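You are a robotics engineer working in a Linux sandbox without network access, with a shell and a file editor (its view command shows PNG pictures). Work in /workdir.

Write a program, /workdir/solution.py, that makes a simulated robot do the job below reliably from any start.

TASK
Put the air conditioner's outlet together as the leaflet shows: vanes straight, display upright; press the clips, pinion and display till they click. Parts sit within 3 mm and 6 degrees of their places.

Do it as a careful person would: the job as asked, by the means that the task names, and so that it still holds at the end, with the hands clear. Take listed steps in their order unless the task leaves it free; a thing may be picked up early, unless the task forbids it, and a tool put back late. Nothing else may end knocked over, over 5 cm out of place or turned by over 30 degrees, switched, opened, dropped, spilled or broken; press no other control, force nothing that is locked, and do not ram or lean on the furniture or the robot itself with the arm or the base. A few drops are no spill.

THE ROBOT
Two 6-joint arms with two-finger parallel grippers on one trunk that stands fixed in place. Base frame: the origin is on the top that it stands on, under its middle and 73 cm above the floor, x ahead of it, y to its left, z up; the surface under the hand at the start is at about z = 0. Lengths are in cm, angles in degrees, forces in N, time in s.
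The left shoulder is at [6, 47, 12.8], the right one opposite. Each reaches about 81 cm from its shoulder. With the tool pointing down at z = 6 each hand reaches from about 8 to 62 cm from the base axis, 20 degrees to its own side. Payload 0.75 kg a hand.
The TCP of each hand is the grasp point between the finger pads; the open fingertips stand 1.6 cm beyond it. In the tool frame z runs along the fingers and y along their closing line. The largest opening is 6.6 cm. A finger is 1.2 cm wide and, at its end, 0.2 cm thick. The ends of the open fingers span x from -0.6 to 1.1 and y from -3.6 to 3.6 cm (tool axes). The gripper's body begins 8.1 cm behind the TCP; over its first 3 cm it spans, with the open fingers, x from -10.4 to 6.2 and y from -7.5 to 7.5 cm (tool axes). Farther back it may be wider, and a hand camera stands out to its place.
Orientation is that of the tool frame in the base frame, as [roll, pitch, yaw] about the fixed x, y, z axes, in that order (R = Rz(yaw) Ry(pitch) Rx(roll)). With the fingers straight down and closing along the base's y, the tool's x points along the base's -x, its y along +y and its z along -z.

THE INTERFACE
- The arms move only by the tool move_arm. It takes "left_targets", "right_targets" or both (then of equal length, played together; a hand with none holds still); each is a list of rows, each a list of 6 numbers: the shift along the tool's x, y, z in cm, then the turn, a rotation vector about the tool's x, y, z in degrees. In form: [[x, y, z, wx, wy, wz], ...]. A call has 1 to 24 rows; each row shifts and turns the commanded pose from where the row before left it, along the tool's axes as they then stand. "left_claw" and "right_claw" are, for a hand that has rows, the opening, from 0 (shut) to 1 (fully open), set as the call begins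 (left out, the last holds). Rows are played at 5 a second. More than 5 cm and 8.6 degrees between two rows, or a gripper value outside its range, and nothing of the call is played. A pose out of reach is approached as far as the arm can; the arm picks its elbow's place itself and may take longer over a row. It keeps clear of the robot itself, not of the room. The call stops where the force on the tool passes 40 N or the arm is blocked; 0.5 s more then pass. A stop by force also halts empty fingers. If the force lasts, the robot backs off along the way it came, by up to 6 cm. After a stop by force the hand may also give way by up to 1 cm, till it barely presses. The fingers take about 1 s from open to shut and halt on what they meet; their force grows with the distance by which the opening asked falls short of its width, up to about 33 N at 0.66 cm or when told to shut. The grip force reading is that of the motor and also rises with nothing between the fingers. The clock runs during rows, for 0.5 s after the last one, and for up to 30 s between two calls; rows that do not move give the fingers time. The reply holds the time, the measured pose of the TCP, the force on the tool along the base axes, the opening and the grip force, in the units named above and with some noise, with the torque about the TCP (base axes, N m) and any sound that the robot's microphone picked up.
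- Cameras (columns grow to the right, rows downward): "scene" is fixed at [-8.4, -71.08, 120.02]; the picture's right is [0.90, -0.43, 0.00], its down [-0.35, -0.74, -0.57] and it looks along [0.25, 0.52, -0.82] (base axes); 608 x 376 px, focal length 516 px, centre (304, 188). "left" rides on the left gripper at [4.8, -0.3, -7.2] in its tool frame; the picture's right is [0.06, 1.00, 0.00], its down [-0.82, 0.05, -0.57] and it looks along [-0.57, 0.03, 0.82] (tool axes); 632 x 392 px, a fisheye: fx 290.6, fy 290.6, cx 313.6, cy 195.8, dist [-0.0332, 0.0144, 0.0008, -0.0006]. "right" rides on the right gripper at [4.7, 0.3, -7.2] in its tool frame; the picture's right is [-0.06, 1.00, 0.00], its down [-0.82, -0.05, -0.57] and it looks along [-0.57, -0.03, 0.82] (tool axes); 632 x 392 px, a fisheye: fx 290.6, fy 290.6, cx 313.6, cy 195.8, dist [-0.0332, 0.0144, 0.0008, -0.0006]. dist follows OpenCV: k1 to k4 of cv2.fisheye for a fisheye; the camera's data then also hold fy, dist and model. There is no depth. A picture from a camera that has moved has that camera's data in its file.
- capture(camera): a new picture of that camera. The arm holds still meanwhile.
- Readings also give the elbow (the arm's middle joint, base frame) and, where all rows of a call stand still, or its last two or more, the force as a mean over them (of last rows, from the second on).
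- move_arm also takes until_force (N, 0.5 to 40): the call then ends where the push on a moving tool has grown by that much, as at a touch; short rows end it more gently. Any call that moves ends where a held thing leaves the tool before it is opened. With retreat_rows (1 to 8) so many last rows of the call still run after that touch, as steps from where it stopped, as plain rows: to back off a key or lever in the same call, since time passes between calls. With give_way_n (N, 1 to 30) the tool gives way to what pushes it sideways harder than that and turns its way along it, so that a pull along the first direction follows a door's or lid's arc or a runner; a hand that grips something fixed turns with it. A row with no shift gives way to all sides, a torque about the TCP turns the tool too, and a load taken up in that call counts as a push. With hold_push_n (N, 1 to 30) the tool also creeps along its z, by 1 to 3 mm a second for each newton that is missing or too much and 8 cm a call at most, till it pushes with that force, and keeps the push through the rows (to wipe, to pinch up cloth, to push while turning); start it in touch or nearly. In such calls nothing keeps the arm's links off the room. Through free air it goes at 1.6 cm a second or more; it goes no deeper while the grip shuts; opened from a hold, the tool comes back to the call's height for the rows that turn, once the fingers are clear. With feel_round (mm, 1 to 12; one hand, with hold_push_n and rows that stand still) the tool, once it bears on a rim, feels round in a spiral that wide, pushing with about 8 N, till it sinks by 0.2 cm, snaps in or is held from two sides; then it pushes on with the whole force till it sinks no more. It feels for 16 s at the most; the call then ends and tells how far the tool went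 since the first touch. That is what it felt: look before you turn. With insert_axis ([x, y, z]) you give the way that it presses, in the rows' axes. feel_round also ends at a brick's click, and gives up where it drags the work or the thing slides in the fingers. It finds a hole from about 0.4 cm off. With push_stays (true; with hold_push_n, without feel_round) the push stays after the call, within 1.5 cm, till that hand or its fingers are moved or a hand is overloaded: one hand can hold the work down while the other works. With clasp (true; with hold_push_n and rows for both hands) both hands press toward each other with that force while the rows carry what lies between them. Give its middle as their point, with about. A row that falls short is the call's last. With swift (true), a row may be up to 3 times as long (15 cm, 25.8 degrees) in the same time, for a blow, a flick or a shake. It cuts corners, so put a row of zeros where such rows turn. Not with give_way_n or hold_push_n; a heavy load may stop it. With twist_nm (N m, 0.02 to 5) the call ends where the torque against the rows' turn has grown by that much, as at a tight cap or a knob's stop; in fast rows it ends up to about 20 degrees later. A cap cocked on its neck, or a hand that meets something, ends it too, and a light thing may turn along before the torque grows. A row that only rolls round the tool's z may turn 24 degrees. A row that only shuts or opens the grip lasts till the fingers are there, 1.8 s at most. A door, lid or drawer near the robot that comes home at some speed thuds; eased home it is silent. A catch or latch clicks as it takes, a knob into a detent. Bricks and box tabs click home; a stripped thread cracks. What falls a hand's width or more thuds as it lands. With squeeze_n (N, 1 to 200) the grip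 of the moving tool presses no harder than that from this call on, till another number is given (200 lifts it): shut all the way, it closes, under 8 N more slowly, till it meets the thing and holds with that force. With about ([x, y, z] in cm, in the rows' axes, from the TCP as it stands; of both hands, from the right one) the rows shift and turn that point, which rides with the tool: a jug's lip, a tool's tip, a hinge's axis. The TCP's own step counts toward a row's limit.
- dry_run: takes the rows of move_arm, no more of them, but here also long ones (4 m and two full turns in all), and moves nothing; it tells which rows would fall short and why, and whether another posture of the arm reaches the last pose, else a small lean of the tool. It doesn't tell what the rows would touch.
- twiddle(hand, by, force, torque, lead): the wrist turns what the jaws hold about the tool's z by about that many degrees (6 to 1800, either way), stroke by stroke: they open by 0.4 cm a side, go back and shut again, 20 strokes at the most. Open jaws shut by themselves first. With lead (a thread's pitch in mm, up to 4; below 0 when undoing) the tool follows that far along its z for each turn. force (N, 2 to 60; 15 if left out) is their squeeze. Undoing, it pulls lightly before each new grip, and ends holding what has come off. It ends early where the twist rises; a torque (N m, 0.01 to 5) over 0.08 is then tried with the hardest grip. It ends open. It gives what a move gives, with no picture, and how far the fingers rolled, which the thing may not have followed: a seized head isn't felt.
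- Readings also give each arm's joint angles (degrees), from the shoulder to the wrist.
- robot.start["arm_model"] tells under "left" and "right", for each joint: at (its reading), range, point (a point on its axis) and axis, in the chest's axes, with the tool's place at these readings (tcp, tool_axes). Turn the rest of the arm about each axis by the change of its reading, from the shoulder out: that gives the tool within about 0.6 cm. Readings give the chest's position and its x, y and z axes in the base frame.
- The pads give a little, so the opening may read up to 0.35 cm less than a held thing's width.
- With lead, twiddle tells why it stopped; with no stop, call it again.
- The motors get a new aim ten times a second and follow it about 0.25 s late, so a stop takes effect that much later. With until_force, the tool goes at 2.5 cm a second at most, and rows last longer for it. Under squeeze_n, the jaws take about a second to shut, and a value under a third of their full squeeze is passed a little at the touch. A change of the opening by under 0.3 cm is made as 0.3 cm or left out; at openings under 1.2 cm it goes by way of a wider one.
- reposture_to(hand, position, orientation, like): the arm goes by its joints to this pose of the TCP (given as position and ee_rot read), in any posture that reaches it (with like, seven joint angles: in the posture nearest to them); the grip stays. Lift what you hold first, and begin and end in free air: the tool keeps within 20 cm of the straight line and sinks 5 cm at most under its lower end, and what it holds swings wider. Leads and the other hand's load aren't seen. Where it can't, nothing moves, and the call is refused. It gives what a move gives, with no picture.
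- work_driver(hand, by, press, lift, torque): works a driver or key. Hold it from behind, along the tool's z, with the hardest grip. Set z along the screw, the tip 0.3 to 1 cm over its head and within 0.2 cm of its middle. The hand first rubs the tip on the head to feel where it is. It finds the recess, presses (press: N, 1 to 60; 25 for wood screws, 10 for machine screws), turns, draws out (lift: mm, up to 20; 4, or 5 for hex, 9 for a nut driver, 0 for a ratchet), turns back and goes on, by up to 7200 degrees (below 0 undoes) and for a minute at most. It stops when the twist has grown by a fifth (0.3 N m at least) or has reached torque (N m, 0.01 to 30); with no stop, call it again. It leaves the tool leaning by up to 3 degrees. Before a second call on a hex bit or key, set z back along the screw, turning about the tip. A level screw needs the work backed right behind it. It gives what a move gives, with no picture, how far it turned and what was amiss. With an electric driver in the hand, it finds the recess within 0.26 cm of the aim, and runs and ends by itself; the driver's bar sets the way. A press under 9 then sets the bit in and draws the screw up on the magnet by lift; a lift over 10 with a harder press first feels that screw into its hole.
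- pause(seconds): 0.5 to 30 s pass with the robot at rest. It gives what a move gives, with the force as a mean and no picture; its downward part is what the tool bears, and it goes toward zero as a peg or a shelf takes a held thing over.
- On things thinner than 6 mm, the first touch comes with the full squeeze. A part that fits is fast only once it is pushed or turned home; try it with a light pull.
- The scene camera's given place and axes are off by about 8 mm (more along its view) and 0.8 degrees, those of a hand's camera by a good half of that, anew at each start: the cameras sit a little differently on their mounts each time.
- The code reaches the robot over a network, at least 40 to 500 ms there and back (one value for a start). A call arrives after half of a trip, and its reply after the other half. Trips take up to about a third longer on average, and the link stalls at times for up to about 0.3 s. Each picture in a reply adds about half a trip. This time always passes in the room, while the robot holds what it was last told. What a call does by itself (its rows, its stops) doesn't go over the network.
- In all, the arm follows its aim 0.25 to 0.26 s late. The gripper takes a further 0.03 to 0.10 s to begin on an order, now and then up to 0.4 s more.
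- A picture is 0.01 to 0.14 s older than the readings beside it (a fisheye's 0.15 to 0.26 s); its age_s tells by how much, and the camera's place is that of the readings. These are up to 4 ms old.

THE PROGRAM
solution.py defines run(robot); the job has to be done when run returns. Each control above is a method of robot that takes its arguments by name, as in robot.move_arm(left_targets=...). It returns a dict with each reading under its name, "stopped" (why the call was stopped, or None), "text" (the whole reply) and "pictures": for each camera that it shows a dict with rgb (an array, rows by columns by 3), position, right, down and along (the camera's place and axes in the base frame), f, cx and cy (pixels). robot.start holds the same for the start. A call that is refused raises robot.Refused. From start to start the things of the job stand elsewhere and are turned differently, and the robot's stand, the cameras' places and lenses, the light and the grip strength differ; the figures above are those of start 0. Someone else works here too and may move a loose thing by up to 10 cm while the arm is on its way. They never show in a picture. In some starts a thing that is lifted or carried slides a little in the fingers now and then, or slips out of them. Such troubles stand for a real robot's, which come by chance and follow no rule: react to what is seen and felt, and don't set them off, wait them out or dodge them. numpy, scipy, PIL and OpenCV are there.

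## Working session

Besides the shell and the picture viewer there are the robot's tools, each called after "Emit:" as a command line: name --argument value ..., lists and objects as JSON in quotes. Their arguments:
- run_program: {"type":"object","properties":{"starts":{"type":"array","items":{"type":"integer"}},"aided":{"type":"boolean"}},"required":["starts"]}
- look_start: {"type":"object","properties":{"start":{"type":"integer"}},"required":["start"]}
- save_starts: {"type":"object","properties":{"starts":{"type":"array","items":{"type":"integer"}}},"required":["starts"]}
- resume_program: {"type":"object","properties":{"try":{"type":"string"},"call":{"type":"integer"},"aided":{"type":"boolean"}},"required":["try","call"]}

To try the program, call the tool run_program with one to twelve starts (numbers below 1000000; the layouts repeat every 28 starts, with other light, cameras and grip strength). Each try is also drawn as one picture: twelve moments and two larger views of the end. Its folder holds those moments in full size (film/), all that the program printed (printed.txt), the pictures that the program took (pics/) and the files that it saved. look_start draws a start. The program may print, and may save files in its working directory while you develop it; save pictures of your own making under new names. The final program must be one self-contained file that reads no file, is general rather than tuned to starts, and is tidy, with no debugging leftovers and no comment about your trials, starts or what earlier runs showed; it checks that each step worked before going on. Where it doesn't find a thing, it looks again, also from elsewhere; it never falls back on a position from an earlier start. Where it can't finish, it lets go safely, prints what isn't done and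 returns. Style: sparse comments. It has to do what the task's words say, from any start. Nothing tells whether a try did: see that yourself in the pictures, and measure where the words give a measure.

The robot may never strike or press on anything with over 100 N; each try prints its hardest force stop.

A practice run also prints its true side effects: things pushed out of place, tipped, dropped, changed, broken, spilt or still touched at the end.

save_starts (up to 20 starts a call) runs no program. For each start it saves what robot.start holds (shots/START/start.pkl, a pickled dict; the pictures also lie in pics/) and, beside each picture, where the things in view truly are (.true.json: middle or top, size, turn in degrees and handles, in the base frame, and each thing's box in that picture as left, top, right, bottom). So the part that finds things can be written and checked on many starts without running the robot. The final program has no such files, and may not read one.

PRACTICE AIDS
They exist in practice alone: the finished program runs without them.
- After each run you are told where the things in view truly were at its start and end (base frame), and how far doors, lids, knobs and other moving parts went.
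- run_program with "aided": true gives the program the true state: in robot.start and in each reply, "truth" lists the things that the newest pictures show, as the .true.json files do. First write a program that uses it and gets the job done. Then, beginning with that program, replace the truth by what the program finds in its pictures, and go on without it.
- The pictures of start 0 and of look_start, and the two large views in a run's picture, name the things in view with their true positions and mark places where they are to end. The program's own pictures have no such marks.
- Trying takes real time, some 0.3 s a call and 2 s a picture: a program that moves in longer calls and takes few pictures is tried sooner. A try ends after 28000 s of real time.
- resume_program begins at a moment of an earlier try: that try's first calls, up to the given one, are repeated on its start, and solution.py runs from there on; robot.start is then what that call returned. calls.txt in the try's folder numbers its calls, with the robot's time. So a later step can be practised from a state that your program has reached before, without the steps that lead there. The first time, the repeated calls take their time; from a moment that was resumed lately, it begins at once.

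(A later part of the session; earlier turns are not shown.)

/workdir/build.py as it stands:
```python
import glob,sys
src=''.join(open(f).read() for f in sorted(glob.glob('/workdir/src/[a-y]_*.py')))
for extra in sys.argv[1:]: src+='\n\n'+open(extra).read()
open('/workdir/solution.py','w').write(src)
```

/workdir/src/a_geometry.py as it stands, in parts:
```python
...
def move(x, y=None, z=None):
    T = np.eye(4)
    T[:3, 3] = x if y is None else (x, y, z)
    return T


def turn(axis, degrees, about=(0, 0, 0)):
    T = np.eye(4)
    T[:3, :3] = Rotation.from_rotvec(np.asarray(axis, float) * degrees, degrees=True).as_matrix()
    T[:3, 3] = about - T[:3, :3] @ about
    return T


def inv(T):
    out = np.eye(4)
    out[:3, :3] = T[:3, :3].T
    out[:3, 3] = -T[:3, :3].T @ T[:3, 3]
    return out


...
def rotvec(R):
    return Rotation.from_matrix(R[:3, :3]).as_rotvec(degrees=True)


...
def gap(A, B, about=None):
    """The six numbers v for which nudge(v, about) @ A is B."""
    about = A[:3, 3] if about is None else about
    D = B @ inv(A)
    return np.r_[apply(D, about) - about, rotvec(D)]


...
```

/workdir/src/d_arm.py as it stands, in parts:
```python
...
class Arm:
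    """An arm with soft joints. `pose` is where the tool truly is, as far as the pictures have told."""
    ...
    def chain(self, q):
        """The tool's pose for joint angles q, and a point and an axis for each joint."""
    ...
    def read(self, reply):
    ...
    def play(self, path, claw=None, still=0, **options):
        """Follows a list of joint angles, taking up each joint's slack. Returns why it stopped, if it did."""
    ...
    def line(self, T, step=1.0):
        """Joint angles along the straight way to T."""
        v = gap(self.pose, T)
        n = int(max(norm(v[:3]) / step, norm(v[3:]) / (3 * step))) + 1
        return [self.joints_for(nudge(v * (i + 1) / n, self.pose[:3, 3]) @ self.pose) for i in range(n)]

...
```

View /workdir/tmp/m.png

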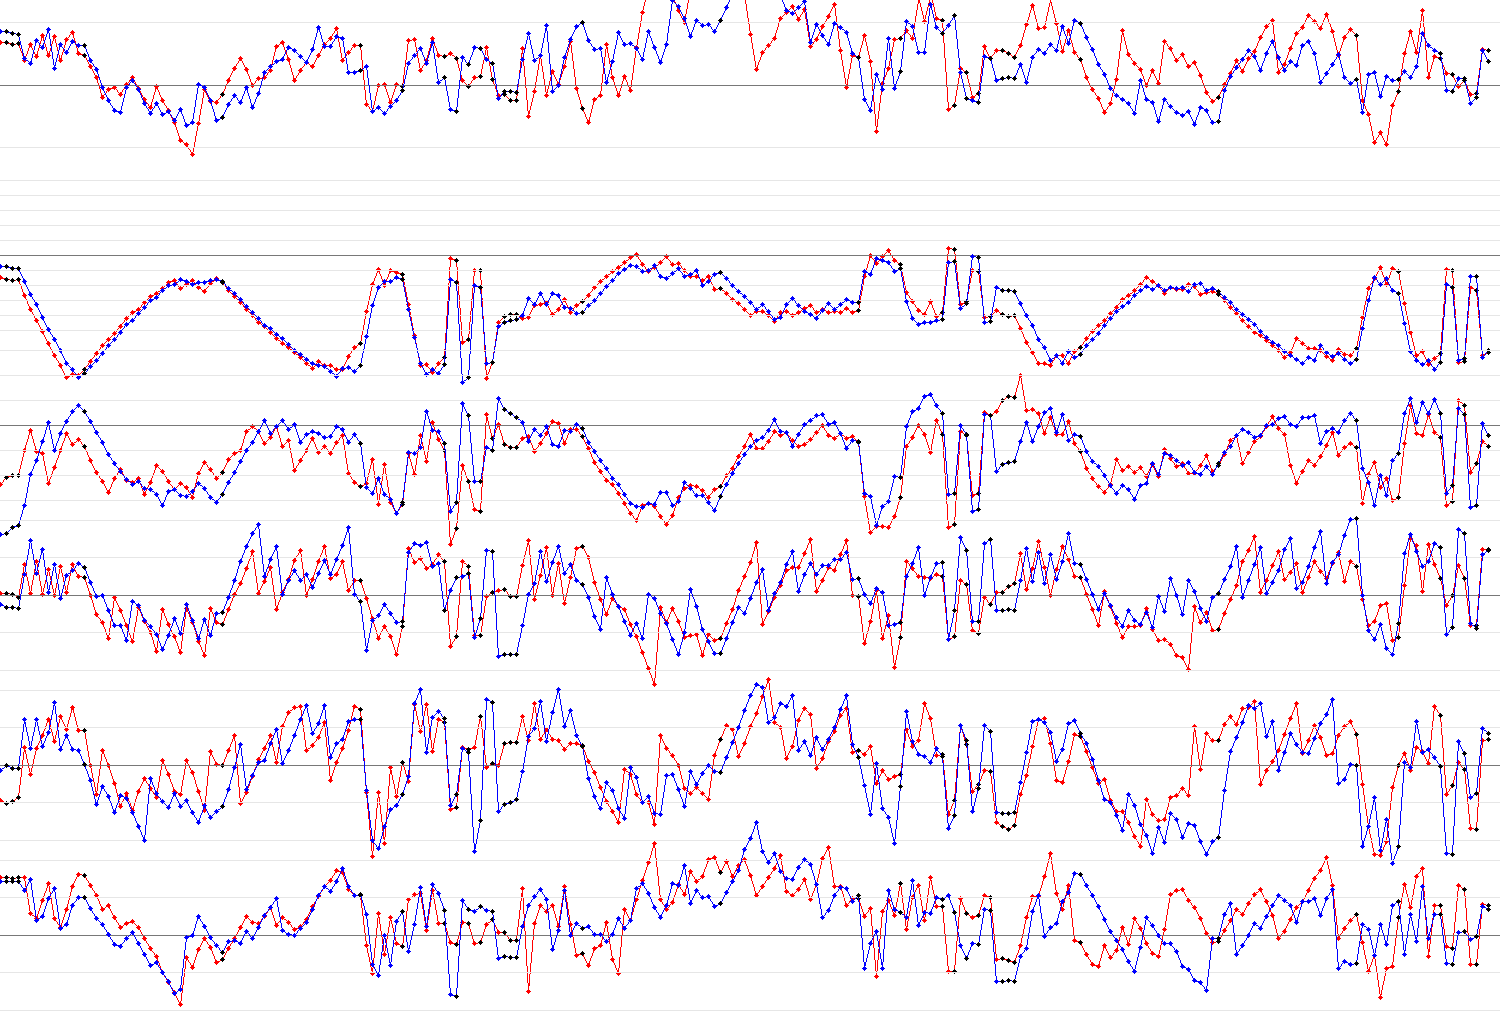

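```bash
cd /workdir && python3 - <<'E'
import pickle,numpy as np
np.set_printoptions(suppress=True,precision=2,linewidth=200)
A=pickle.load(open('runs/010_start0/log.pkl','rb'));B=pickle.load(open('runs/010_start3/log.pkl','rb'))
for i in list(range(83,142)):
    print(i,A[i][0][1],(A[i][1]-A[i-1][1])[1:3],A[i][2]-A[i-1][2],B[i][2]-B[i-1][2],A[i][3])
E
```

```text
83 travel [-37.72  51.07] [-11.44 -38.38  50.93  -2.02 -15.34 -11.82] [-11.37 -38.32  50.54  -1.29 -14.6  -11.6 ] [5.4 7.5 0.8]
84 wait [0. 0.] [-0.01 -0.11  0.2  -0.   -0.14 -0.  ] [-0.03 -0.06  0.11 -0.02 -0.05 -0.01] [5.3 7.  1.2]
85 wait [0. 0.] [ 0.03 -0.03  0.03  0.04 -0.01  0.05] [ 0.   -0.03  0.04  0.   -0.01  0.  ] [5.9 7.7 0.8]
86 wait [0. 0.] [0. 0. 0. 0. 0. 0.] [ 0.   -0.03  0.04  0.   -0.02  0.  ] [ 4.6  7.9 -0.2]
87 s0.2 [-0.2  0.2] [-0.11 -0.13  0.12 -0.01  0.03 -0.2 ] [-0.03 -0.26  0.25  0.01  0.01 -0.07] [ 5.1  8.1 -0.4]
88 s0.2 [-0.2  0.2] [ 0.37 -0.22  0.18  0.04  0.36  0.83] [-0.   -0.48  0.39 -0.01 -0.03  0.  ] [ 4.5  5.9 -1.4]
89 s0.2 [-0.2  0.2] [ 0.   -0.39  0.34  0.59 -0.05 -0.31] [ 0.21 -0.1   0.08  0.13  0.15  0.08] [ 5.6  8.8 -0.9]
90 s0.2 [-0.2  0.2] [-0.04 -0.22  0.12  0.04  0.44  0.02] [ 0.08 -0.39  0.26 -0.01  0.02  0.09] [ 5.8  8.1 -0.3]
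91 s0.2 [-0.2  0.2] [ 0.26 -0.24  0.1   0.01  0.14  0.18] [-0.02 -0.02  0.11  0.4   0.47  0.21] [ 6.2  7.  -0.9]
92 s0.2 [-0.2  0.2] [0.01 0.01 0.08 0.52 0.27 0.1 ] [ 0.36 -0.37  0.38  0.07  0.    0.47] [ 3.9  7.6 -0.3]
93 s0.2 [-0.2  0.2] [ 0.15 -0.29  0.22 -0.01  0.21  0.28] [ 0.08 -0.17  0.22  0.1   0.05  0.02] [ 5.   6.8 -1.6]
94 s0.2 [-0.2  0.2] [ 0.03 -0.36  0.4   0.47  0.26 -0.12] [-0.01 -0.    0.04  0.38  0.45 -0.13] [ 3.   5.  -0.3]
95 s0.2 [-0.2  0.2] [-0.    0.01  0.06  0.03  0.16  0.39] [ 0.03 -0.19  0.22  0.14  0.1   0.44] [ 3.1  4.5 -0.9]
96 s0.2 [-0.2  0.2] [ 0.29 -0.32  0.2   0.    0.2   0.35] [ 0.05 -0.12  0.13  0.31  0.37  0.06] [ 6.3  8.  -0.3]
97 wait [0. 0.] [ 0.08 -0.07  0.07 -0.01  0.01 -0.01] [-0.02 -0.01  0.04  0.03  0.07  0.03] [ 5.1  5.8 -0.8]
98 s0.1 [ 0.1 -0.1] [ 0.   -0.    0.02 -0.02  0.01  0.01] [ 0.02 -0.01  0.03 -0.01  0.11 -0.09] [2.6 3.1 0.5]
99 s0.1 [ 0.1 -0.1] [-0.14 -0.03  0.03  0.06 -0.02 -0.18] [-0.02  0.01 -0.01  0.03  0.02 -0.01] [ 1.2  3.5 -0.4]
100 s0.1 [ 0.1 -0.1] [-0.07  0.   -0.    0.02 -0.   -0.09] [-0.05 -0.02 -0.01 -0.02 -0.02 -0.07] [-0.4  0.  -0.3]
101 s0.1 [ 0.1 -0.1] [-0.25  0.02 -0.02 -0.   -0.01 -0.23] [ 0.08 -0.02 -0.02 -0.44 -0.27 -0.02] [-3.5 -3.2 -3.7]
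102 s0.1 [ 0.1 -0.1] [ 0.08  0.02 -0.05 -0.21 -0.03  0.18] [-0.13 -0.    0.01  0.01 -0.05 -0.12] [-0.8 -2.6  0.1]
103 s0.1 [ 0.1 -0.1] [ 0.02  0.03 -0.02 -0.05 -0.02  0.02] [-0.17 -0.01 -0.05 -0.02  0.02 -0.18] [-3.7 -5.6 -0.7]
104 s0.1 [ 0.1 -0.1] [-0.13  0.01  0.01 -0.08 -0.46 -0.5 ] [-0.    0.04 -0.   -0.   -0.03 -0.  ] [-0.5 -0.4  0.1]
105 s0.1 [ 0.1 -0.1] [ 0.01  0.02  0.    0.   -0.07  0.  ] [-0.05  0.03 -0.   -0.01 -0.44 -0.12] [-4.1 -6.1 -2. ]
106 s0.1 [ 0.1 -0.1] [-0.22  0.05 -0.04 -0.02  0.04 -0.21] [-0.03  0.11 -0.07 -0.18 -0.03 -0.28] [-4.5 -6.3 -1.2]
107 s0.1 [ 0.1 -0.1] [-0.19  0.27 -0.25  0.   -0.05 -0.2 ] [-0.01  0.19 -0.08  0.    0.06 -0.11] [-4.9 -5.6 -1.6]
108 s0.1 [ 0.1 -0.1] [-0.18  0.2  -0.11  0.01 -0.1  -0.19] [-0.16  0.09 -0.14 -0.4  -0.14 -0.  ] [-5.2 -6.  -0.9]
109 s0.1 [ 0.1 -0.1] [-0.19  0.04 -0.08  0.    0.05 -0.19] [ 0.02  0.01 -0.09 -0.07  0.01  0.02] [-5.4 -5.6 -0.9]
110 s0.1 [ 0.1 -0.1] [ 0.06  0.    0.   -0.61 -0.69  0.3 ] [ 0.01  0.29 -0.22  0.   -0.09  0.  ] [-3.7 -5.4  0. ]
111 s0.1 [ 0.1 -0.1] [-0.    0.02 -0.02 -0.   -0.01 -0.  ] [-0.12  0.12 -0.1  -0.03 -0.36 -0.15] [-4.7 -6.  -1.1]
112 s0.1 [ 0.1 -0.1] [-0.01  0.22 -0.2  -0.19 -0.06 -0.12] [-0.23  0.02  0.02  0.01 -0.11 -0.22] [-5.1 -6.9 -1. ]
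113 s0.1 [ 0.1 -0.1] [ 0.01  0.08 -0.27 -0.01 -0.03 -0.19] [-0.03  0.02 -0.13  0.    0.   -0.06] [-5.  -6.4 -2. ]
114 s0.1 [ 0.1 -0.1] [-0.    0.22 -0.19  0.01  0.05 -0.  ] [-0.    0.24 -0.29 -0.25  0.01 -0.2 ] [-5.2 -5.4 -1.3]
115 s0.1 [ 0.1 -0.1] [-0.2   0.19 -0.13 -0.11 -0.07 -0.23] [ 0.02  0.07 -0.04 -0.39 -0.33  0.19] [-4.1 -4.4 -1.2]
116 s0.1 [ 0.1 -0.1] [-0.04  0.11 -0.08 -0.11 -0.14  0.  ] [-0.11  0.02 -0.02  0.02 -0.02 -0.16] [-4.2 -5.8 -1. ]
117 s0.1 [ 0.1 -0.1] [-0.09  0.17 -0.06  0.04 -0.06 -0.1 ] [-0.03  0.35 -0.1   0.05 -0.17 -0.03] [-4.4 -5.9 -1.5]
118 s0.1 [ 0.1 -0.1] [-0.07  0.03 -0.03 -0.24 -0.05 -0.19] [-0.05  0.04 -0.03 -0.02 -0.15 -0.07] [-4.1 -6.3 -0.5]
119 s0.1 [ 0.1 -0.1] [ 0.01  0.31 -0.18 -0.06 -0.4  -0.08] [-0.02 -0.03 -0.02 -0.02 -0.06 -0.01] [-1.5 -2.3 -0.4]
120 wait [0. 0.] [-0.01 -0.01 -0.03 -0.01 -0.11  0.1 ] [-0.04 -0.02 -0.14 -0.    0.01 -0.02] [ 0.9  0.4 -1.1]
121 s0.1 [-0.1  0.1] [-0.   -0.01 -0.01  0.    0.01  0.  ] [-0.    0.   -0.02 -0.    0.   -0.  ] [ 4.3  5.6 -0.2]
122 s0.1 [-0.1  0.1] [ 0.14 -0.01  0.03  0.01  0.12  0.17] [-0.01  0.01 -0.01 -0.01 -0.   -0.  ] [-0.7 -2.1 -2.2]
123 s0.1 [-0.1  0.1] [-0.01 -0.02 -0.02 -0.03  0.28 -0.  ] [0. 0. 0. 0. 0. 0.] [ 0.3 -0.6 -2.5]
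124 s0.1 [-0.1  0.1] [ 0.07 -0.01 -0.    0.01  0.01  0.03] [ 0.01 -0.    0.    0.14 -0.01 -0.07] [4.6 4.5 0.9]
125 s0.1 [-0.1  0.1] [ 0.25  0.01 -0.01  0.   -0.01  0.17] [ 0.   -0.    0.02  0.   -0.    0.  ] [5.9 5.5 0.6]
126 s0.1 [-0.1  0.1] [ 0.19 -0.17  0.23 -0.03  0.01  0.2 ] [ 0.02  0.01  0.04 -0.01  0.02 -0.04] [ 5.7  7.8 -0.3]
127 s0.1 [-0.1  0.1] [-0.02 -0.1   0.1   0.65 -0.02  0.01] [ 0.24 -0.18  0.07  0.02  0.12  0.27] [ 4.8  7.8 -0.9]
128 s0.1 [-0.1  0.1] [ 0.02 -0.03  0.03  0.01 -0.01  0.01] [0.03 0.02 0.03 0.37 0.33 0.14] [ 5.6  8.4 -2.6]
129 s0.1 [-0.1  0.1] [ 0.02 -0.01 -0.    0.01  0.39  0.01] [ 0.01  0.03 -0.01 -0.02  0.07  0.01] [4.2 8.  0.7]
130 s0.1 [-0.1  0.1] [-0.03 -0.25  0.14  0.02  0.13 -0.02] [ 0.09 -0.13  0.22  0.03  0.    0.19] [ 5.4  7.4 -1.3]
131 s0.1 [-0.1  0.1] [ 0.03 -0.11  0.07  0.    0.31  0.31] [ 0.12 -0.3   0.11 -0.02  0.12  0.12] [ 3.3  4.7 -1.7]
132 s0.1 [-0.1  0.1] [ 0.03 -0.03  0.18  0.08  0.02  0.1 ] [ 0.06 -0.21  0.25  0.02  0.03  0.08] [6.8 8.  0.4]
133 s0.1 [-0.1  0.1] [ 0.1  -0.16  0.16  0.1  -0.07  0.03] [ 0.02  0.02 -0.03  0.36  0.47 -0.01] [ 6.1  7.5 -0.5]
134 s0.1 [-0.1  0.1] [ 0.01 -0.16  0.07  0.01  0.02  0.  ] [ 0.03 -0.    0.01 -0.01  0.04  0.01] [ 6.4  7.3 -1.1]
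135 s0.1 [-0.1  0.1] [ 0.2  -0.15  0.05  0.    0.14  0.2 ] [ 0.22 -0.05  0.05  0.02  0.19  0.1 ] [ 5.3  8.4 -2.7]
136 s0.1 [-0.1  0.1] [ 0.02  0.01  0.03  0.45  0.46 -0.03] [-0.02 -0.04  0.06  0.18 -0.02  0.21] [ 1.9  4.3 -2.4]
137 s0.1 [-0.1  0.1] [-0.   -0.13  0.03  0.02  0.03 -0.1 ] [ 0.09 -0.23  0.08  0.04  0.18  0.29] [4.9 8.1 0.1]
138 s0.1 [-0.1  0.1] [ 0.01 -0.06  0.2   0.02 -0.01 -0.  ] [ 0.08 -0.21  0.21  0.1   0.03  0.02] [6.5 7.9 0.2]
139 s0.1 [-0.1  0.1] [ 0.   -0.12  0.12  0.12  0.04  0.33] [-0.03 -0.01  0.07  0.06  0.02 -0.03] [ 5.6  6.6 -1.6]
140 s0.1 [-0.1  0.1] [ 0.24 -0.08  0.06 -0.   -0.01  0.07] [ 0.07 -0.18  0.22  0.09 -0.02  0.02] [ 5.3  7.  -1.8]
141 s0.1 [-0.1  0.1] [ 0.2  -0.16  0.15  0.    0.06  0.2 ] [ 0.07 -0.19  0.24  0.05  0.01  0.07] [ 6.   7.4 -0.2]
```

```bash
cd /workdir && cat > tmp/t2.py <<'E'
import pickle
def run(robot):
    np.set_printoptions(suppress=True,precision=2,linewidth=170)
    DOWN=turn(Y,180); log=[]
    a=Arm(robot,'right')
    a.play(a.line(move(24,-22,14)@DOWN,4),still=3)
    def test(name,rows,n=14,alt=False,**k):
        P=[a.pose]
        for i in range(n):
            s=(-1)**i if alt else 1
            a.read(robot.move_arm(right_targets=[[s*v for v in r] for r in rows],**k)); P.append(a.pose)
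        d=np.array([gap(A,B) for A,B in zip(P,P[1:])]); log.append((name,d))
        print('%-14s'%name,'mean',d[3:].mean(0),'sd',d[3:].std(0))
    z=[0]*6
    for e in (1e-5,1e-3,.01,.03,.1): test('alt %g'%e,[[0,0,e,0,0,0]],alt=True)
    test('wind',[[0,0,.3,0,0,0]],n=6)
    for e in (.01,.03,.1): test('down %g'%e,[[0,0,e,0,0,0]])
    test('down 10x.01',[[0,0,.01,0,0,0]]*10)
    test('down .1+still',[[0,0,.1,0,0,0],z,z])
    test('until',[[0,0,.1,0,0,0]],until_force=30)
    test('give',[[0,0,.1,0,0,0]],give_way_n=30)
    test('rot',[[0,0,0,0,0,.01]],alt=True)
    test('zero',[z])
    pickle.dump(log,open('log.pkl','wb'))
E
python3 build.py tmp/t2.py
```

```text
(no output)
```

Emit:
run_program --starts '[0]'

```text
start 0: the program ran to its end; ended at 204 s after 203 calls; force stops 0; side effects: none; picture: runs/011_start0/film.png
truly, at the start (base frame, cm): air vane middle [22.9, 42.9, 3.5], turned -76.0 degrees; air vane middle [23.9, 38.8, 3.5], turned -76.0 degrees; air vane middle [24.9, 34.7, 3.5], turned -76.0 degrees; air vane middle [26.0, 30.6, 3.5], turned -76.0 degrees; air vane middle [31.4, 45.0, 3.5], turned -76.0 degrees; air vane middle [32.4, 40.9, 3.5], turned -76.0 degrees; air vane middle [33.5, 36.9, 3.5], turned -76.0 degrees; air vane middle [34.5, 32.8, 3.5], turned -76.0 degrees; link bar middle [14.5, -24.4, 1.2], turned -15.0 degrees; link bar middle [38.8, -30.8, 1.2], turned -8.0 degrees; louvre flap middle [41.8, 5.3, 1.6], turned -98.0 degrees; swing motor middle [8.5, -12.9, 1.5], turned 8.0 degrees; bearing clip middle [38.3, -26.1, 0.6], turned -58.0 degrees; bearing clip middle [13.1, 4.2, 0.6], turned 68.0 degrees; drive pinion middle [55.0, -31.3, 0.9], turned -172.0 degrees; display module middle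 [32.3, -41.0, 1.1], turned 98.0 degrees
truly, at the end (base frame, cm): air vane middle [22.9, 42.9, 3.5], turned -76.0 degrees; air vane middle [23.9, 38.8, 3.5], turned -76.0 degrees; air vane middle [24.9, 34.7, 3.5], turned -76.0 degrees; air vane middle [26.0, 30.6, 3.5], turned -76.0 degrees; air vane middle [31.4, 45.0, 3.5], turned -76.0 degrees; air vane middle [32.4, 40.9, 3.5], turned -76.0 degrees; air vane middle [33.5, 36.9, 3.5], turned -76.0 degrees; air vane middle [34.5, 32.8, 3.5], turned -76.0 degrees; link bar middle [14.5, -24.4, 1.2], turned -15.0 degrees; link bar middle [38.8, -30.8, 1.2], turned -8.0 degrees; louvre flap middle [41.8, 5.3, 1.6], turned -98.0 degrees; swing motor middle [8.5, -12.9, 1.5], turned 8.0 degrees; bearing clip middle [38.3, -26.1, 0.6], turned -58.0 degrees; bearing clip middle [13.1, 4.2, 0.6], turned 68.0 degrees; drive pinion middle [55.0, -31.3, 0.9], turned -172.0 degrees; display module middle [32.3, -41.0, 1.1], turned 98.0 degrees
alt 1e-05      mean [-0.   -0.01 -0.   -0.   -0.    0.01] sd [0.   0.01 0.01 0.01 0.02 0.02]
alt 0.001      mean [-0.   -0.    0.    0.   -0.01  0.  ] sd [0.   0.   0.   0.01 0.01 0.  ]
alt 0.01       mean [-0.01 -0.01 -0.   -0.    0.01  0.  ] sd [0.01 0.01 0.01 0.02 0.02 0.01]
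alt 0.03       mean [ 0.   -0.    0.    0.01 -0.01 -0.  ] sd [0.   0.01 0.   0.01 0.01 0.01]
alt 0.1        mean [ 0.   -0.    0.    0.   -0.01 -0.  ] sd [0.01 0.01 0.   0.03 0.02 0.  ]
wind           mean [-0.01 -0.01 -0.31  0.02 -0.03  0.  ] sd [0.02 0.05 0.05 0.08 0.06 0.01]
down 0.01      mean [-0.    0.   -0.01 -0.01  0.01  0.  ] sd [0.   0.01 0.01 0.03 0.04 0.01]
down 0.03      mean [-0.   -0.   -0.03  0.01 -0.   -0.03] sd [0.01 0.01 0.02 0.03 0.03 0.09]
down 0.1       mean [ 0.01  0.01 -0.1   0.01 -0.   -0.01] sd [0.02 0.03 0.05 0.04 0.04 0.03]
down 10x.01    mean [ 0.01  0.01 -0.1   0.01 -0.01 -0.01] sd [0.03 0.03 0.04 0.06 0.04 0.02]
down .1+still  mean [-0.   -0.   -0.11 -0.    0.    0.  ] sd [0.02 0.02 0.07 0.06 0.05 0.01]
until          mean [ 0.    0.01 -0.1   0.01 -0.    0.  ] sd [0.02 0.04 0.07 0.03 0.02 0.01]
give           mean [ 0.   0.  -0.1 -0.  -0.   0. ] sd [0.02 0.03 0.03 0.06 0.05 0.01]
rot            mean [-0.01 -0.01 -0.01 -0.01  0.01  0.  ] sd [0.   0.   0.01 0.02 0.01 0.01]
zero           mean [-0.   -0.   -0.   -0.01  0.01 -0.  ] sd [0.   0.   0.   0.01 0.01 0.01]
```

```bash
cd /workdir && cat > tmp/t2.py <<'E'
import pickle
def run(robot):
    np.set_printoptions(suppress=True,precision=2,linewidth=170)
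    DOWN=turn(Y,180); log=[]
    a=Arm(robot,'right')
    a.play(a.line(move(24,-22,14)@DOWN,4),still=3)
    def test(name,dq,n=24,m=1,still=0,**k):
        P=[a.q]; c=a.q
        for i in range(n+1):
            rows=[]
            for j in range(m):
                c1=c+np.array(dq)/m*(1 if i else 1/abs(np.array(dq)).max()); D=inv(a.chain(c)[0])@a.chain(c1)[0]; c=c1
                rows.append([float(v) for v in (*D[:3,3],*rotvec(D))])
            a.read(robot.move_arm(right_targets=rows+[[0]*6]*still,**k)); P.append(a.q)
        d=np.diff(P,axis=0)[1:]; log.append((name,d)); print(name)
        for j in range(6): print('   ',' '.join('%3d'%round(100*v) for v in d[:,j]))
    test('j5',[0,0,0,0,0,.05])
    test('j4',[0,0,0,0,.05,0])
    test('j3',[0,0,0,.05,0,0])
    test('j0',[.05,0,0,0,0,0])
    test('j1',[0,.05,0,0,0,0])
    test('j2',[0,0,.05,0,0,0])
    test('all',[.05]*6)
    test('all slow',[.2]*6,n=12,m=10)
    test('all big',[1]*6,n=8,m=2)
    pickle.dump(log,open('log.pkl','wb'))
E
python3 build.py tmp/t2.py
```

```text
(no output)
```

Emit:
run_program --starts '[0]'

```text
start 0: the program ran to its end; ended at 195 s after 198 calls; force stops 0; side effects: none; picture: runs/012_start0/film.png
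truly, at the start (base frame, cm): air vane middle [22.9, 42.9, 3.5], turned -76.0 degrees; air vane middle [23.9, 38.8, 3.5], turned -76.0 degrees; air vane middle [24.9, 34.7, 3.5], turned -76.0 degrees; air vane middle [26.0, 30.6, 3.5], turned -76.0 degrees; air vane middle [31.4, 45.0, 3.5], turned -76.0 degrees; air vane middle [32.4, 40.9, 3.5], turned -76.0 degrees; air vane middle [33.5, 36.9, 3.5], turned -76.0 degrees; air vane middle [34.5, 32.8, 3.5], turned -76.0 degrees; link bar middle [14.5, -24.4, 1.2], turned -15.0 degrees; link bar middle [38.8, -30.8, 1.2], turned -8.0 degrees; louvre flap middle [41.8, 5.3, 1.6], turned -98.0 degrees; swing motor middle [8.5, -12.9, 1.5], turned 8.0 degrees; bearing clip middle [38.3, -26.1, 0.6], turned -58.0 degrees; bearing clip middle [13.1, 4.2, 0.6], turned 68.0 degrees; drive pinion middle [55.0, -31.3, 0.9], turned -172.0 degrees; display module middle [32.3, -41.0, 1.1], turned 98.0 degrees
truly, at the end (base frame, cm): air vane middle [22.9, 42.9, 3.5], turned -76.0 degrees; air vane middle [23.9, 38.8, 3.5], turned -76.0 degrees; air vane middle [24.9, 34.7, 3.5], turned -76.0 degrees; air vane middle [26.0, 30.6, 3.5], turned -76.0 degrees; air vane middle [31.4, 45.0, 3.5], turned -76.0 degrees; air vane middle [32.4, 40.9, 3.5], turned -76.0 degrees; air vane middle [33.5, 36.9, 3.5], turned -76.0 degrees; air vane middle [34.5, 32.8, 3.5], turned -76.0 degrees; link bar middle [14.5, -24.4, 1.2], turned -15.0 degrees; link bar middle [38.8, -30.8, 1.2], turned -8.0 degrees; louvre flap middle [41.8, 5.3, 1.6], turned -98.0 degrees; swing motor middle [8.5, -12.9, 1.5], turned 8.0 degrees; bearing clip middle [38.3, -26.1, 0.6], turned -58.0 degrees; bearing clip middle [13.1, 4.2, 0.6], turned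 68.0 degrees; drive pinion middle [55.0, -31.3, 0.9], turned -172.0 degrees; display module middle [32.3, -41.0, 1.1], turned 98.0 degrees
   0   1   0   0   0   0   2   0 -10   0   0
      6   0 -18   2  -1   1   0   1  -3   0   2   0  20  -1 -21   0   0   0   0   1   0   0   0   0
j1
     -1  11   2   1  -2  -1   1   0   0  -1  -2   1  -1   1  -3   0   2  -1   0   1   0   5  -2  -1
      1   2  26  -1   3  18   5  -1   4   0  43   1   0   7  10   0   3  -1   3  -1  17  11   1   0
      1   0  -2   4   2   3   1   3   0   2  -3  -2   0  -1   1   0  -1   2   1   4   2   0  -1   2
      3   1  -3   1   3   1  -2   0   0   0   4  -2   2  -2   1   0  -3   2  -2   1   3  -1   3   0
      2  -1   4  -3   0  -2   0  -5   0   0  25   4  -4   2 -19   0 -10  -4   1  -5 -25  20   2   0
     -1   1   1   0  -2  -1   1   0   0   0   2   1  -1   1  -2   0   2  -1   0   0  -1   2  -1   0
j2
      1  14   0  -4   0  -3  -2  -1   1   2  -2  -1   0   0   0   1  -2   0  -3  -1  -1   2  -2   0
     -1  -1   2   0   2   5   5   0   1   1  -5   0   0  18  -1   3  -2   2   1   0   0  -3   0   1
      9   1   7   7  -2   4   1   2   8   0  18   3   6   0   2  -1  21   0  28   2   2   8   2   1
     -2  -1   0   0   0   5  -4   0  -2   1   0   2   0   0   0  -2   3  -2   4   0   0   2  -1   0
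      0   0 -16  17   2  -2   0   0  -1  -1   2 -10  -9  19   1   2 -11   2 -25   0   0   4   1  -1
      1  12   0  -2   0   3  -1   0   1   1  -1  -1   0  -1   0   1  -2   1   2   0   0   0 -56   0
all
     17   0  -3  15  -1  -1  24  -3  13   2   2   0  -2   8  21  -3   0   2   6   0   7   1  11   0
      1  -2  17  12   0   0  -3  31  -4  26   3   3   0   4  -1   9   0  18   5  -1   1   3   0   2
     30   4  14   2   2   1  15  10   5   2   0   1   3  -2   8   5   2  10   1  11  10   0   0   0
      2   0  35  -2   0   2  -3   5   1  29  -1   0   3  -1  -1  32   0   1   1   1  -2   1  35   1
      6  -2   9   1  -1  24  -3   0   2   0   2   0  -1   6  -1   3   0  39  -1   2  -2   1  25  11
     11   0   1  12   0  -2  12  40  16 -21   1   0  -2   4  15 -18   0  22  27  -1   3   0  -2  -1
all slow
      9  28  41  -6  23  16  18  54 -10  36   0  35
     11  40   1   5  32  20   2   8   1  41   9  10
     38  10  27  29  16  17  30  35  16  16  40  19
     28   5   0  38   4  39   5   4  38  -2  43  14
     26  53   9   6  36  13  22  12  44  29   3  19
     14  49  17   0  58  -9   8  56  -3  29  14  39
all big
    106  95  89 105  89 133  98  66
    126 104 108 107  69 118 115  71
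    106  95  99  91 127  92  84 106
     92 106  93 106  75 114  95  93
     73 103 120  94  88  96 100 118
     95  96  84 100  97 123  95  75
```

```bash
cd /workdir && head -30 runs/012_start0/printed.txt
```

```text
j5
     -1   1  -2 -13   2  -1   2   0  -1  -2   0  -1   2   0   2   0   0  -6   0   0  10  10   6   1
      1   0  -3  -6 -30  -2  -3  -4   0   0  -1   1  -1   0  -3  -1   1  -3  -2  -1   2  -1  -1  -1
      1   4   3  12  40   4   4   3   0   0  -1  -1  -1   0   2  -1  -3   2  -1  -1  -3   1  -1   1
      3   1   1   3 -16   0  -1   0   2   4   0   2  -1   0   2   0   0   2   0   0 -16  -5  -3   0
      2  -4  -1   0 -30  -5  -1  -1   0   0   1  -1   6   0  14   1   5   2  -2   1   3  10  -6  -5
     -1   0   4  -2  59   0  -4   0  14  -2   0   4   6   0   1   0   0  -9   0   0  73   6   9  20
j4
      0 -10   1   0   0   1   0   0   0  -1  -1   0   0   0   0   6   0   1   0   0  -4   0   1   1
     -3  -4   2   0  -1  -1  -1   0   0  -2  -2   1   0   0   0  -1   0  -1   0  -2  -1   1   0   0
      3   6  -5   0  -1   1  -1   0   0   3   0  -3   0   0   0  -1   0   1   0   2   1  -2  -2  -2
     -2   2  -2   0   0   1   0   0   0   3   4   0   0   0   0   1   0   1   0   0   3  -1   0   0
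     11  49   7   0   1   0   1   0   0   1  46   3   0   0   0   1   0   0   0  -2  33  21   0   0
      1 -10   6   0   0   0   0   0   0  -1  -6   0   0   0   0   8   0   0   0   0  -8   0   0   0
j3
      2   0   0  -7   1  -2   0   0   0  -9 -10   1  -1   1   5   1   0  -1   3   0   1   7  -6  -4
     -1   0   0   0   0   0   0  -1   2   2  -3   1   1   0   2   1  -1   0  -1   0   1  -3   2  -2
     -1   0   0   0  -2   0   0  -1  -3  -1   0  -1  -1  -2  -4  -1  -1   0   1   0  -1  -2  -1   0
      1   0   0   8   0   4   0   0   0  40  11   0  -1   0  -1   0   0   2  -1   0   0  33  25  -2
      1   0   0  -1   0   0   0   1   7  11   1  -1   0   0   2  -1   1  -4   1   0  -1   0   0   1
      1   0   0 -10   0  -2   0   0   0 -30  -2   0   0   0   2   0   0  -1  -3   0   0  -1 -16  -1
j0
      1   0   5   5  -1   1   0   2   5  21   5   0  19  -1  -1   1   0   0   1  23   0   0   0   0
      0   1   1  -1  -3   5  -1   0   0  -1   0   0   5   0   0  -1   0   0  -1  -2   0  -3   0   0
      0   1  -1   1   1  -4  -1   0   2   2   0   0  -1   2   1   1   0   0   1  -1   0   4   2   0
     -2   0   3  -1   2   1   0   1   0   0   0   0   0   4   4   1   0   0   1   2   0   3   0   0
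      0  -1   0  -5  -2   2   1   0  -5   1   0   0  -1   0   1   0   0   0   0   2   0 -10   0   0
      6   0 -18   2  -1   1   0   1  -3   0   2   0  20  -1 -21   0   0   0   0   1   0   0   0   0
j1
     -1  11   2   1  -2  -1   1   0   0  -1  -2   1  -1   1  -3   0   2  -1   0   1   0   5  -2  -1
```

```bash
cd /workdir && cat > tmp/t2.py <<'E'
import pickle
def run(robot):
    np.set_printoptions(suppress=True,precision=2,linewidth=170)
    DOWN=turn(Y,180); log=[]; rng=np.random.default_rng(0)
    a=Arm(robot,'right')
    a.play(a.line(move(24,-22,14)@DOWN,4),still=3)
    q0=a.q.copy(); a.C=a.chain(q0)[0]
    def go(Ts,**k):
        rows=[]
        for B in Ts:
            D=inv(a.C)@B; rows.append([float(v) for v in (*D[:3,3],*rotvec(D))]); a.C=B
        a.read(robot.move_arm(right_targets=rows+[[0]*6]*2,**k))
    def test(name,f,n=14,**k):
        L=[];S=[]
        last=q0
        for i in range(n):
            q=q0+rng.uniform(-.6,.6,6)*[1,0,0,1,1,1]; T=a.chain(q)[0]
            go(f(T,q),**k); L.append(q-a.q); S.append(np.sign(q-last)); last=q
        L=np.array(L[1:]);S=np.array(S[1:]); log.append((name,L,S))
        b=((L-L.mean(0))*S).mean(0)
        print('%-10s'%name,'mean',L.mean(0),'sd',L.std(0),'slack',b[[0,3,4,5]],'rest',(L-b*S).std(0)[[0,3,4,5]])
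    test('none',lambda T,q:[T])
    test('roll.7',lambda T,q:[T,T@turn(Z,.7),T])
    test('roll2',lambda T,q:[T,T@turn(Z,2),T])
    test('z.25',lambda T,q:[T,T@move(0,0,-.25),T])
    test('z.15',lambda T,q:[T,T@move(0,0,-.15),T])
    test('j1',lambda T,q:[T,a.chain(q-[0,.35,0,0,0,0])[0],T])
    test('r.7',lambda T,q:[T@turn(Z,.7),T])
    test('r1.5',lambda T,q:[T@turn(Z,1.5),T])
    test('r4',lambda T,q:[T@turn(Z,4),T])
    test('z-.25',lambda T,q:[T@move(0,0,-.25),T])
    test('z-.5',lambda T,q:[T@move(0,0,-.5),T])
    test('swift',lambda T,q:[T],swift=True)
    pickle.dump(log,open('log.pkl','wb'))
E
python3 build.py tmp/t2.py
```

```text
(no output)
```

Emit:
run_program --starts '[0]'

```text
start 0: the program ran to its end; ended at 254 s after 169 calls; force stops 0; side effects: none; picture: runs/013_start0/film.png
truly, at the start (base frame, cm): air vane middle [22.9, 42.9, 3.5], turned -76.0 degrees; air vane middle [23.9, 38.8, 3.5], turned -76.0 degrees; air vane middle [24.9, 34.7, 3.5], turned -76.0 degrees; air vane middle [26.0, 30.6, 3.5], turned -76.0 degrees; air vane middle [31.4, 45.0, 3.5], turned -76.0 degrees; air vane middle [32.4, 40.9, 3.5], turned -76.0 degrees; air vane middle [33.5, 36.9, 3.5], turned -76.0 degrees; air vane middle [34.5, 32.8, 3.5], turned -76.0 degrees; link bar middle [14.5, -24.4, 1.2], turned -15.0 degrees; link bar middle [38.8, -30.8, 1.2], turned -8.0 degrees; louvre flap middle [41.8, 5.3, 1.6], turned -98.0 degrees; swing motor middle [8.5, -12.9, 1.5], turned 8.0 degrees; bearing clip middle [38.3, -26.1, 0.6], turned -58.0 degrees; bearing clip middle [13.1, 4.2, 0.6], turned 68.0 degrees; drive pinion middle [55.0, -31.3, 0.9], turned -172.0 degrees; display module middle [32.3, -41.0, 1.1], turned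 98.0 degrees
truly, at the end (base frame, cm): air vane middle [22.9, 42.9, 3.5], turned -76.0 degrees; air vane middle [23.9, 38.8, 3.5], turned -76.0 degrees; air vane middle [24.9, 34.7, 3.5], turned -76.0 degrees; air vane middle [26.0, 30.6, 3.5], turned -76.0 degrees; air vane middle [31.4, 45.0, 3.5], turned -76.0 degrees; air vane middle [32.4, 40.9, 3.5], turned -76.0 degrees; air vane middle [33.5, 36.9, 3.5], turned -76.0 degrees; air vane middle [34.5, 32.8, 3.5], turned -76.0 degrees; link bar middle [14.5, -24.4, 1.2], turned -15.0 degrees; link bar middle [38.8, -30.8, 1.2], turned -8.0 degrees; louvre flap middle [41.8, 5.3, 1.6], turned -98.0 degrees; swing motor middle [8.5, -12.9, 1.5], turned 8.0 degrees; bearing clip middle [38.3, -26.1, 0.6], turned -58.0 degrees; bearing clip middle [13.1, 4.2, 0.6], turned 68.0 degrees; drive pinion middle [55.0, -31.3, 0.9], turned -172.0 degrees; display module middle [32.3, -41.0, 1.1], turned 98.0 degrees
none       mean [-0.02  0.49 -0.54  0.01  0.35 -0.35] sd [0.12 0.13 0.17 0.19 0.12 0.16] slack [0.05 0.15 0.03 0.08] rest [0.11 0.11 0.12 0.14]
roll.7     mean [ 0.04  0.77 -0.81  0.01  0.39 -0.39] sd [0.17 0.07 0.03 0.13 0.13 0.25] slack [ 0.06  0.07  0.09 -0.03] rest [0.16 0.11 0.09 0.25]
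roll2      mean [-0.01  0.89 -0.76  0.01  0.33 -0.52] sd [0.06 0.04 0.05 0.09 0.1  0.13] slack [0.02 0.03 0.05 0.02] rest [0.06 0.08 0.09 0.13]
z.25       mean [-0.12  0.99 -0.83  0.01  0.29 -0.4 ] sd [0.15 0.03 0.04 0.15 0.15 0.15] slack [0.08 0.11 0.04 0.01] rest [0.13 0.09 0.15 0.15]
z.15       mean [-0.03  0.96 -0.73 -0.02  0.29 -0.39] sd [0.09 0.04 0.05 0.13 0.2  0.13] slack [0.04 0.11 0.04 0.08] rest [0.08 0.08 0.19 0.1 ]
j1         mean [ 0.07  0.99 -0.82 -0.02  0.46 -0.2 ] sd [0.15 0.02 0.03 0.14 0.09 0.27] slack [0.03 0.08 0.01 0.1 ] rest [0.14 0.11 0.09 0.24]
r.7        mean [-0.    0.94 -0.83  0.09  0.49 -0.56] sd [0.14 0.03 0.06 0.16 0.2  0.18] slack [0.07 0.1  0.13 0.08] rest [0.12 0.12 0.15 0.16]
r1.5       mean [ 0.12  0.99 -0.9  -0.    0.49 -0.38] sd [0.13 0.03 0.03 0.12 0.12 0.12] slack [0.05 0.06 0.01 0.03] rest [0.11 0.1  0.12 0.12]
r4         mean [ 0.05  0.97 -0.86  0.02  0.47 -0.52] sd [0.1  0.02 0.06 0.11 0.18 0.21] slack [0.06 0.07 0.02 0.04] rest [0.07 0.08 0.18 0.21]
z-.25      mean [ 0.12  0.99 -0.93 -0.06  0.48 -0.09] sd [0.13 0.04 0.02 0.16 0.17 0.14] slack [0.06 0.14 0.07 0.04] rest [0.12 0.08 0.15 0.13]
z-.5       mean [ 0.    1.01 -0.86  0.09  0.53 -0.34] sd [0.18 0.02 0.12 0.22 0.12 0.25] slack [0.1  0.16 0.02 0.05] rest [0.15 0.14 0.12 0.25]
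swift      mean [ 0.01  0.99 -0.97  0.1   0.77 -0.35] sd [0.16 0.02 0.03 0.17 0.23 0.22] slack [0.11 0.13 0.12 0.01] rest [0.11 0.1  0.2  0.22]
```

```bash
cd /workdir && python3 - <<'E'
import pickle,numpy as np
np.set_printoptions(suppress=True,precision=2,linewidth=200)
for n,d in pickle.load(open('runs/011_start0/log.pkl','rb'))[5:13]:
    print(n)
    for j in range(6): print('   ',' '.join('%3d'%round(100*v) for v in d[:,j]))
E
head -20 runs/013_start0/calls.txt
```

```text
wind
      4   1   0   0  -4   2
     10  -1   1   2  -9   2
      0 -23 -13 -29 -38 -25
     32   8  17   9  -9   5
    -17  -8 -10  -9   5  -4
      0   0   0   2  -1   0
down 0.01
      3   0  -1   0   0   0   0   0   0   0   0   0  -1   0
      3  -1   0   0   0   0   0   1  -1   4  -1   1  -1  -1
    -16  -2  -1  -3  -1   0  -1  -1  -2   0  -3  -2   1  -1
    -11  -2   1  -7  -1   0  -1   0  -2   6  -5   4   0  -2
      8   1   0   3   0   0   0   0   4  -6   6  -6   0   4
     -1   0   0   1   0   0   0   0  -2   3  -2   2   0  -2
down 0.03
     -1   1   0  -1   0   0   1   0   0  -1   0  -1   0   0
     -1   2  -1   1  -1   0   0   0   0  -1  -1   0  -1  -1
     -2  -1  -1  -4  -1  -1  -6  -3  -6  -2  -1  -1  -3  -2
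     -2   4  -1   0  -1   2   7   1   4  -6   0   1   2  -2
      2  -6   1   1   1  -2  -3  -3  -3   8  -3   0  -2   1
      0   1   0   1   0   0  -1   1 -29  -2   1   0   0   0
down 0.1
     -3   1   3   0   3   4   0   0   2   4  -1   1   0   2
     -1  -1  -1   1  -8   3   2   5  -1   2  -3   1   2   3
     -8  -4 -14 -16 -15  -8  -4  -7  -3  -8 -12 -19  -9 -10
      1   6   3  -5  -6   5   0   5   2  -4   2  10   2  -1
      1  -4  -3   7   1  -6   4  -1  -4   4  -5  -5   0   1
      1  -2  -7  -1 -10   0  -1   1  -1  -2   1  -1   1   0
down 10x.01
    -11  -5   1   4   4  -3   4  -2  -2   2   0  -1   4   0
     -5   1   1   2   2  -2   4  -5   3   1  -1  -2   5   2
    -25  -6  -2 -11  -8 -17 -16  -8  -8  -5 -15  -3  -9 -11
    -14 -11   1   1   6   1  -4  -5  -4   7  10  -8   6   5
     12   8  -4  -1  -4   3   0   5   4  -7  -5   4  -3  -3
      0   9   1  -7  -2   0   0  -2   3   0  -1   1  -1   1
down .1+still
     -1   1  -1   1   0   4   0  -1  -1  -1  -1   2   0  -4
     -1   1  -1   1   1   4   0  -2   0  -3   1   0   0  -2
     -4 -12  -2 -14  -3 -11 -27  -5 -12  -9 -15 -11  -2 -14
      0  10   0  -9   3   3 -14   0   7   4   2   0   3  -4
      1  -8   1   7  -3  -3  10   0  -4  -4   0  -1  -2   5
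      0   0   0  -1   0   0  -1   0   1   0   1  -1   0   1
until
      1  -1   3   2   1  -1   1   3  -6   1   0  -2   2   0
      1  -1  -1   2   7  -1  -1   3  -8   1  -1  -2   6   0
    -11  -1 -14  -4 -13  -1  -7 -21 -10 -11  -1 -20 -19  -2
      0   0 -12   5   6   1   1   3  -4   0   2   0   0  -5
      0   0   7  -4  -3  -1  -2  -2   3   0  -2   0   2   4
      0   0  -2   0   2   0  -1   0   0   0   0   0   1   0
give
      3  -1   1  -1  -1  -1   3  -3   4   0   0   3   0   0
      4  -1   1  -3   1  -2   8  -4  -3   1   1   4  -1   2
    -15  -4 -11 -12 -15  -5 -12  -4  -6 -11 -13 -11  -9  -9
     -2   0  10  -3 -10  -1   8  -5  10  -1   1   4  -6   2
      2   0  -8   2   9  -1  -5   4 -12   1   0  -3   4  -1
      0   0   0   0   0   1   1   0  -2   0   0   0  -1   1
1 2.2 s move_arm
2 3.5 s move_arm
3 4.7 s move_arm
4 6.0 s move_arm
5 7.2 s move_arm
6 8.4 s move_arm
7 9.7 s move_arm
8 10.9 s move_arm
9 12.2 s move_arm
10 13.4 s move_arm
11 14.6 s move_arm
12 15.9 s move_arm
13 17.1 s move_arm
14 18.3 s move_arm
15 19.6 s move_arm
16 21.2 s move_arm
17 22.8 s move_arm
18 24.5 s move_arm
19 26.1 s move_arm
20 27.8 s move_arm
```

```bash
cd /workdir && cat > tmp/t2.py <<'E'
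import pickle
def run(robot):
    np.set_printoptions(suppress=True,precision=2,linewidth=170)
    DOWN=turn(Y,180); log=[]; rng=np.random.default_rng(0)
    a=Arm(robot,'right')
    a.play(a.line(move(24,-22,14)@DOWN,4),still=3)
    def test(name,row,n):
        P=[a.pose]; Q=[a.q]; M=[]
        for s in n:
            a.read(robot.move_arm(right_targets=[[s*v for v in row]])); P.append(a.pose); Q.append(a.q); M.append(np.r_[a.force,a.reply['right_moment']])
        d=np.array([gap(P[0],B) for B in P[1:]]); log.append((name,np.cumsum(n),d,np.array(Q[1:])-Q[0],np.array(M)))
    seq=[1]*30+[-1]*30+[7]*6+[-7]*6
    test('roll',[0,0,0,0,0,.1],seq)
    test('pitch',[0,0,0,0,.1,0],seq)
    test('tang',[.02*.81,.02*.58,0,0,0,0],seq)
    test('rad',[-.05*.58,.05*.81,0,0,0,0],seq)
    pickle.dump(log,open('log.pkl','wb'))
E
python3 build.py tmp/t2.py
cat > tmp/plot2.py <<'E'
import pickle,numpy as np,cv2,sys
L=pickle.load(open(f'runs/{sys.argv[1]}/log.pkl','rb'))
im=np.full((1000,1600,3),255,np.uint8); cols=[(0,0,255),(0,160,0),(255,0,0),(0,160,255),(200,0,200),(0,0,0)]
for k,(name,c,d,q,M) in enumerate(L):
    for m,(Yv,s) in enumerate(((d*[3,3,3,1,1,1],36),(q,36))):
        x0=800*m; y0=250*k+125; cv2.putText(im,name+(' cart(x3),rot',' joints')[m],(x0+5,y0-105),0,.5,(0,0,0))
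        for g in range(-3,4): cv2.line(im,(x0,y0-g*s),(x0+790,y0-g*s),(225,225,225))
        for j in range(6):
            P=np.c_[x0+20+np.arange(len(c))*10,y0-s*Yv[:,j]].astype(np.int32); cv2.polylines(im,[P],False,cols[j])
            for p in P: cv2.circle(im,tuple(p),1,cols[j],-1)
cv2.imwrite('tmp/m.png',im)
E
```

```text
(no output)
```

Emit:
run_program --starts '[0]'

```text
start 0: the program ran to its end; ended at 245 s after 289 calls; force stops 0; side effects: none; picture: runs/014_start0/film.png
truly, at the start (base frame, cm): air vane middle [22.9, 42.9, 3.5], turned -76.0 degrees; air vane middle [23.9, 38.8, 3.5], turned -76.0 degrees; air vane middle [24.9, 34.7, 3.5], turned -76.0 degrees; air vane middle [26.0, 30.6, 3.5], turned -76.0 degrees; air vane middle [31.4, 45.0, 3.5], turned -76.0 degrees; air vane middle [32.4, 40.9, 3.5], turned -76.0 degrees; air vane middle [33.5, 36.9, 3.5], turned -76.0 degrees; air vane middle [34.5, 32.8, 3.5], turned -76.0 degrees; link bar middle [14.5, -24.4, 1.2], turned -15.0 degrees; link bar middle [38.8, -30.8, 1.2], turned -8.0 degrees; louvre flap middle [41.8, 5.3, 1.6], turned -98.0 degrees; swing motor middle [8.5, -12.9, 1.5], turned 8.0 degrees; bearing clip middle [38.3, -26.1, 0.6], turned -58.0 degrees; bearing clip middle [13.1, 4.2, 0.6], turned 68.0 degrees; drive pinion middle [55.0, -31.3, 0.9], turned -172.0 degrees; display module middle [32.3, -41.0, 1.1], turned 98.0 degrees
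truly, at the end (base frame, cm): air vane middle [22.9, 42.9, 3.5], turned -76.0 degrees; air vane middle [23.9, 38.8, 3.5], turned -76.0 degrees; air vane middle [24.9, 34.7, 3.5], turned -76.0 degrees; air vane middle [26.0, 30.6, 3.5], turned -76.0 degrees; air vane middle [31.4, 45.0, 3.5], turned -76.0 degrees; air vane middle [32.4, 40.9, 3.5], turned -76.0 degrees; air vane middle [33.5, 36.9, 3.5], turned -76.0 degrees; air vane middle [34.5, 32.8, 3.5], turned -76.0 degrees; link bar middle [14.5, -24.4, 1.2], turned -15.0 degrees; link bar middle [38.8, -30.8, 1.2], turned -8.0 degrees; louvre flap middle [41.8, 5.3, 1.6], turned -98.0 degrees; swing motor middle [8.5, -12.9, 1.5], turned 8.0 degrees; bearing clip middle [38.3, -26.1, 0.6], turned -58.0 degrees; bearing clip middle [13.1, 4.2, 0.6], turned 68.0 degrees; drive pinion middle [55.0, -31.3, 0.9], turned -172.0 degrees; display module middle [32.3, -41.0, 1.1], turned 98.0 degrees
```

```bash
cd /workdir && python3 tmp/plot2.py 014_start0
```

```text
(no output)
```

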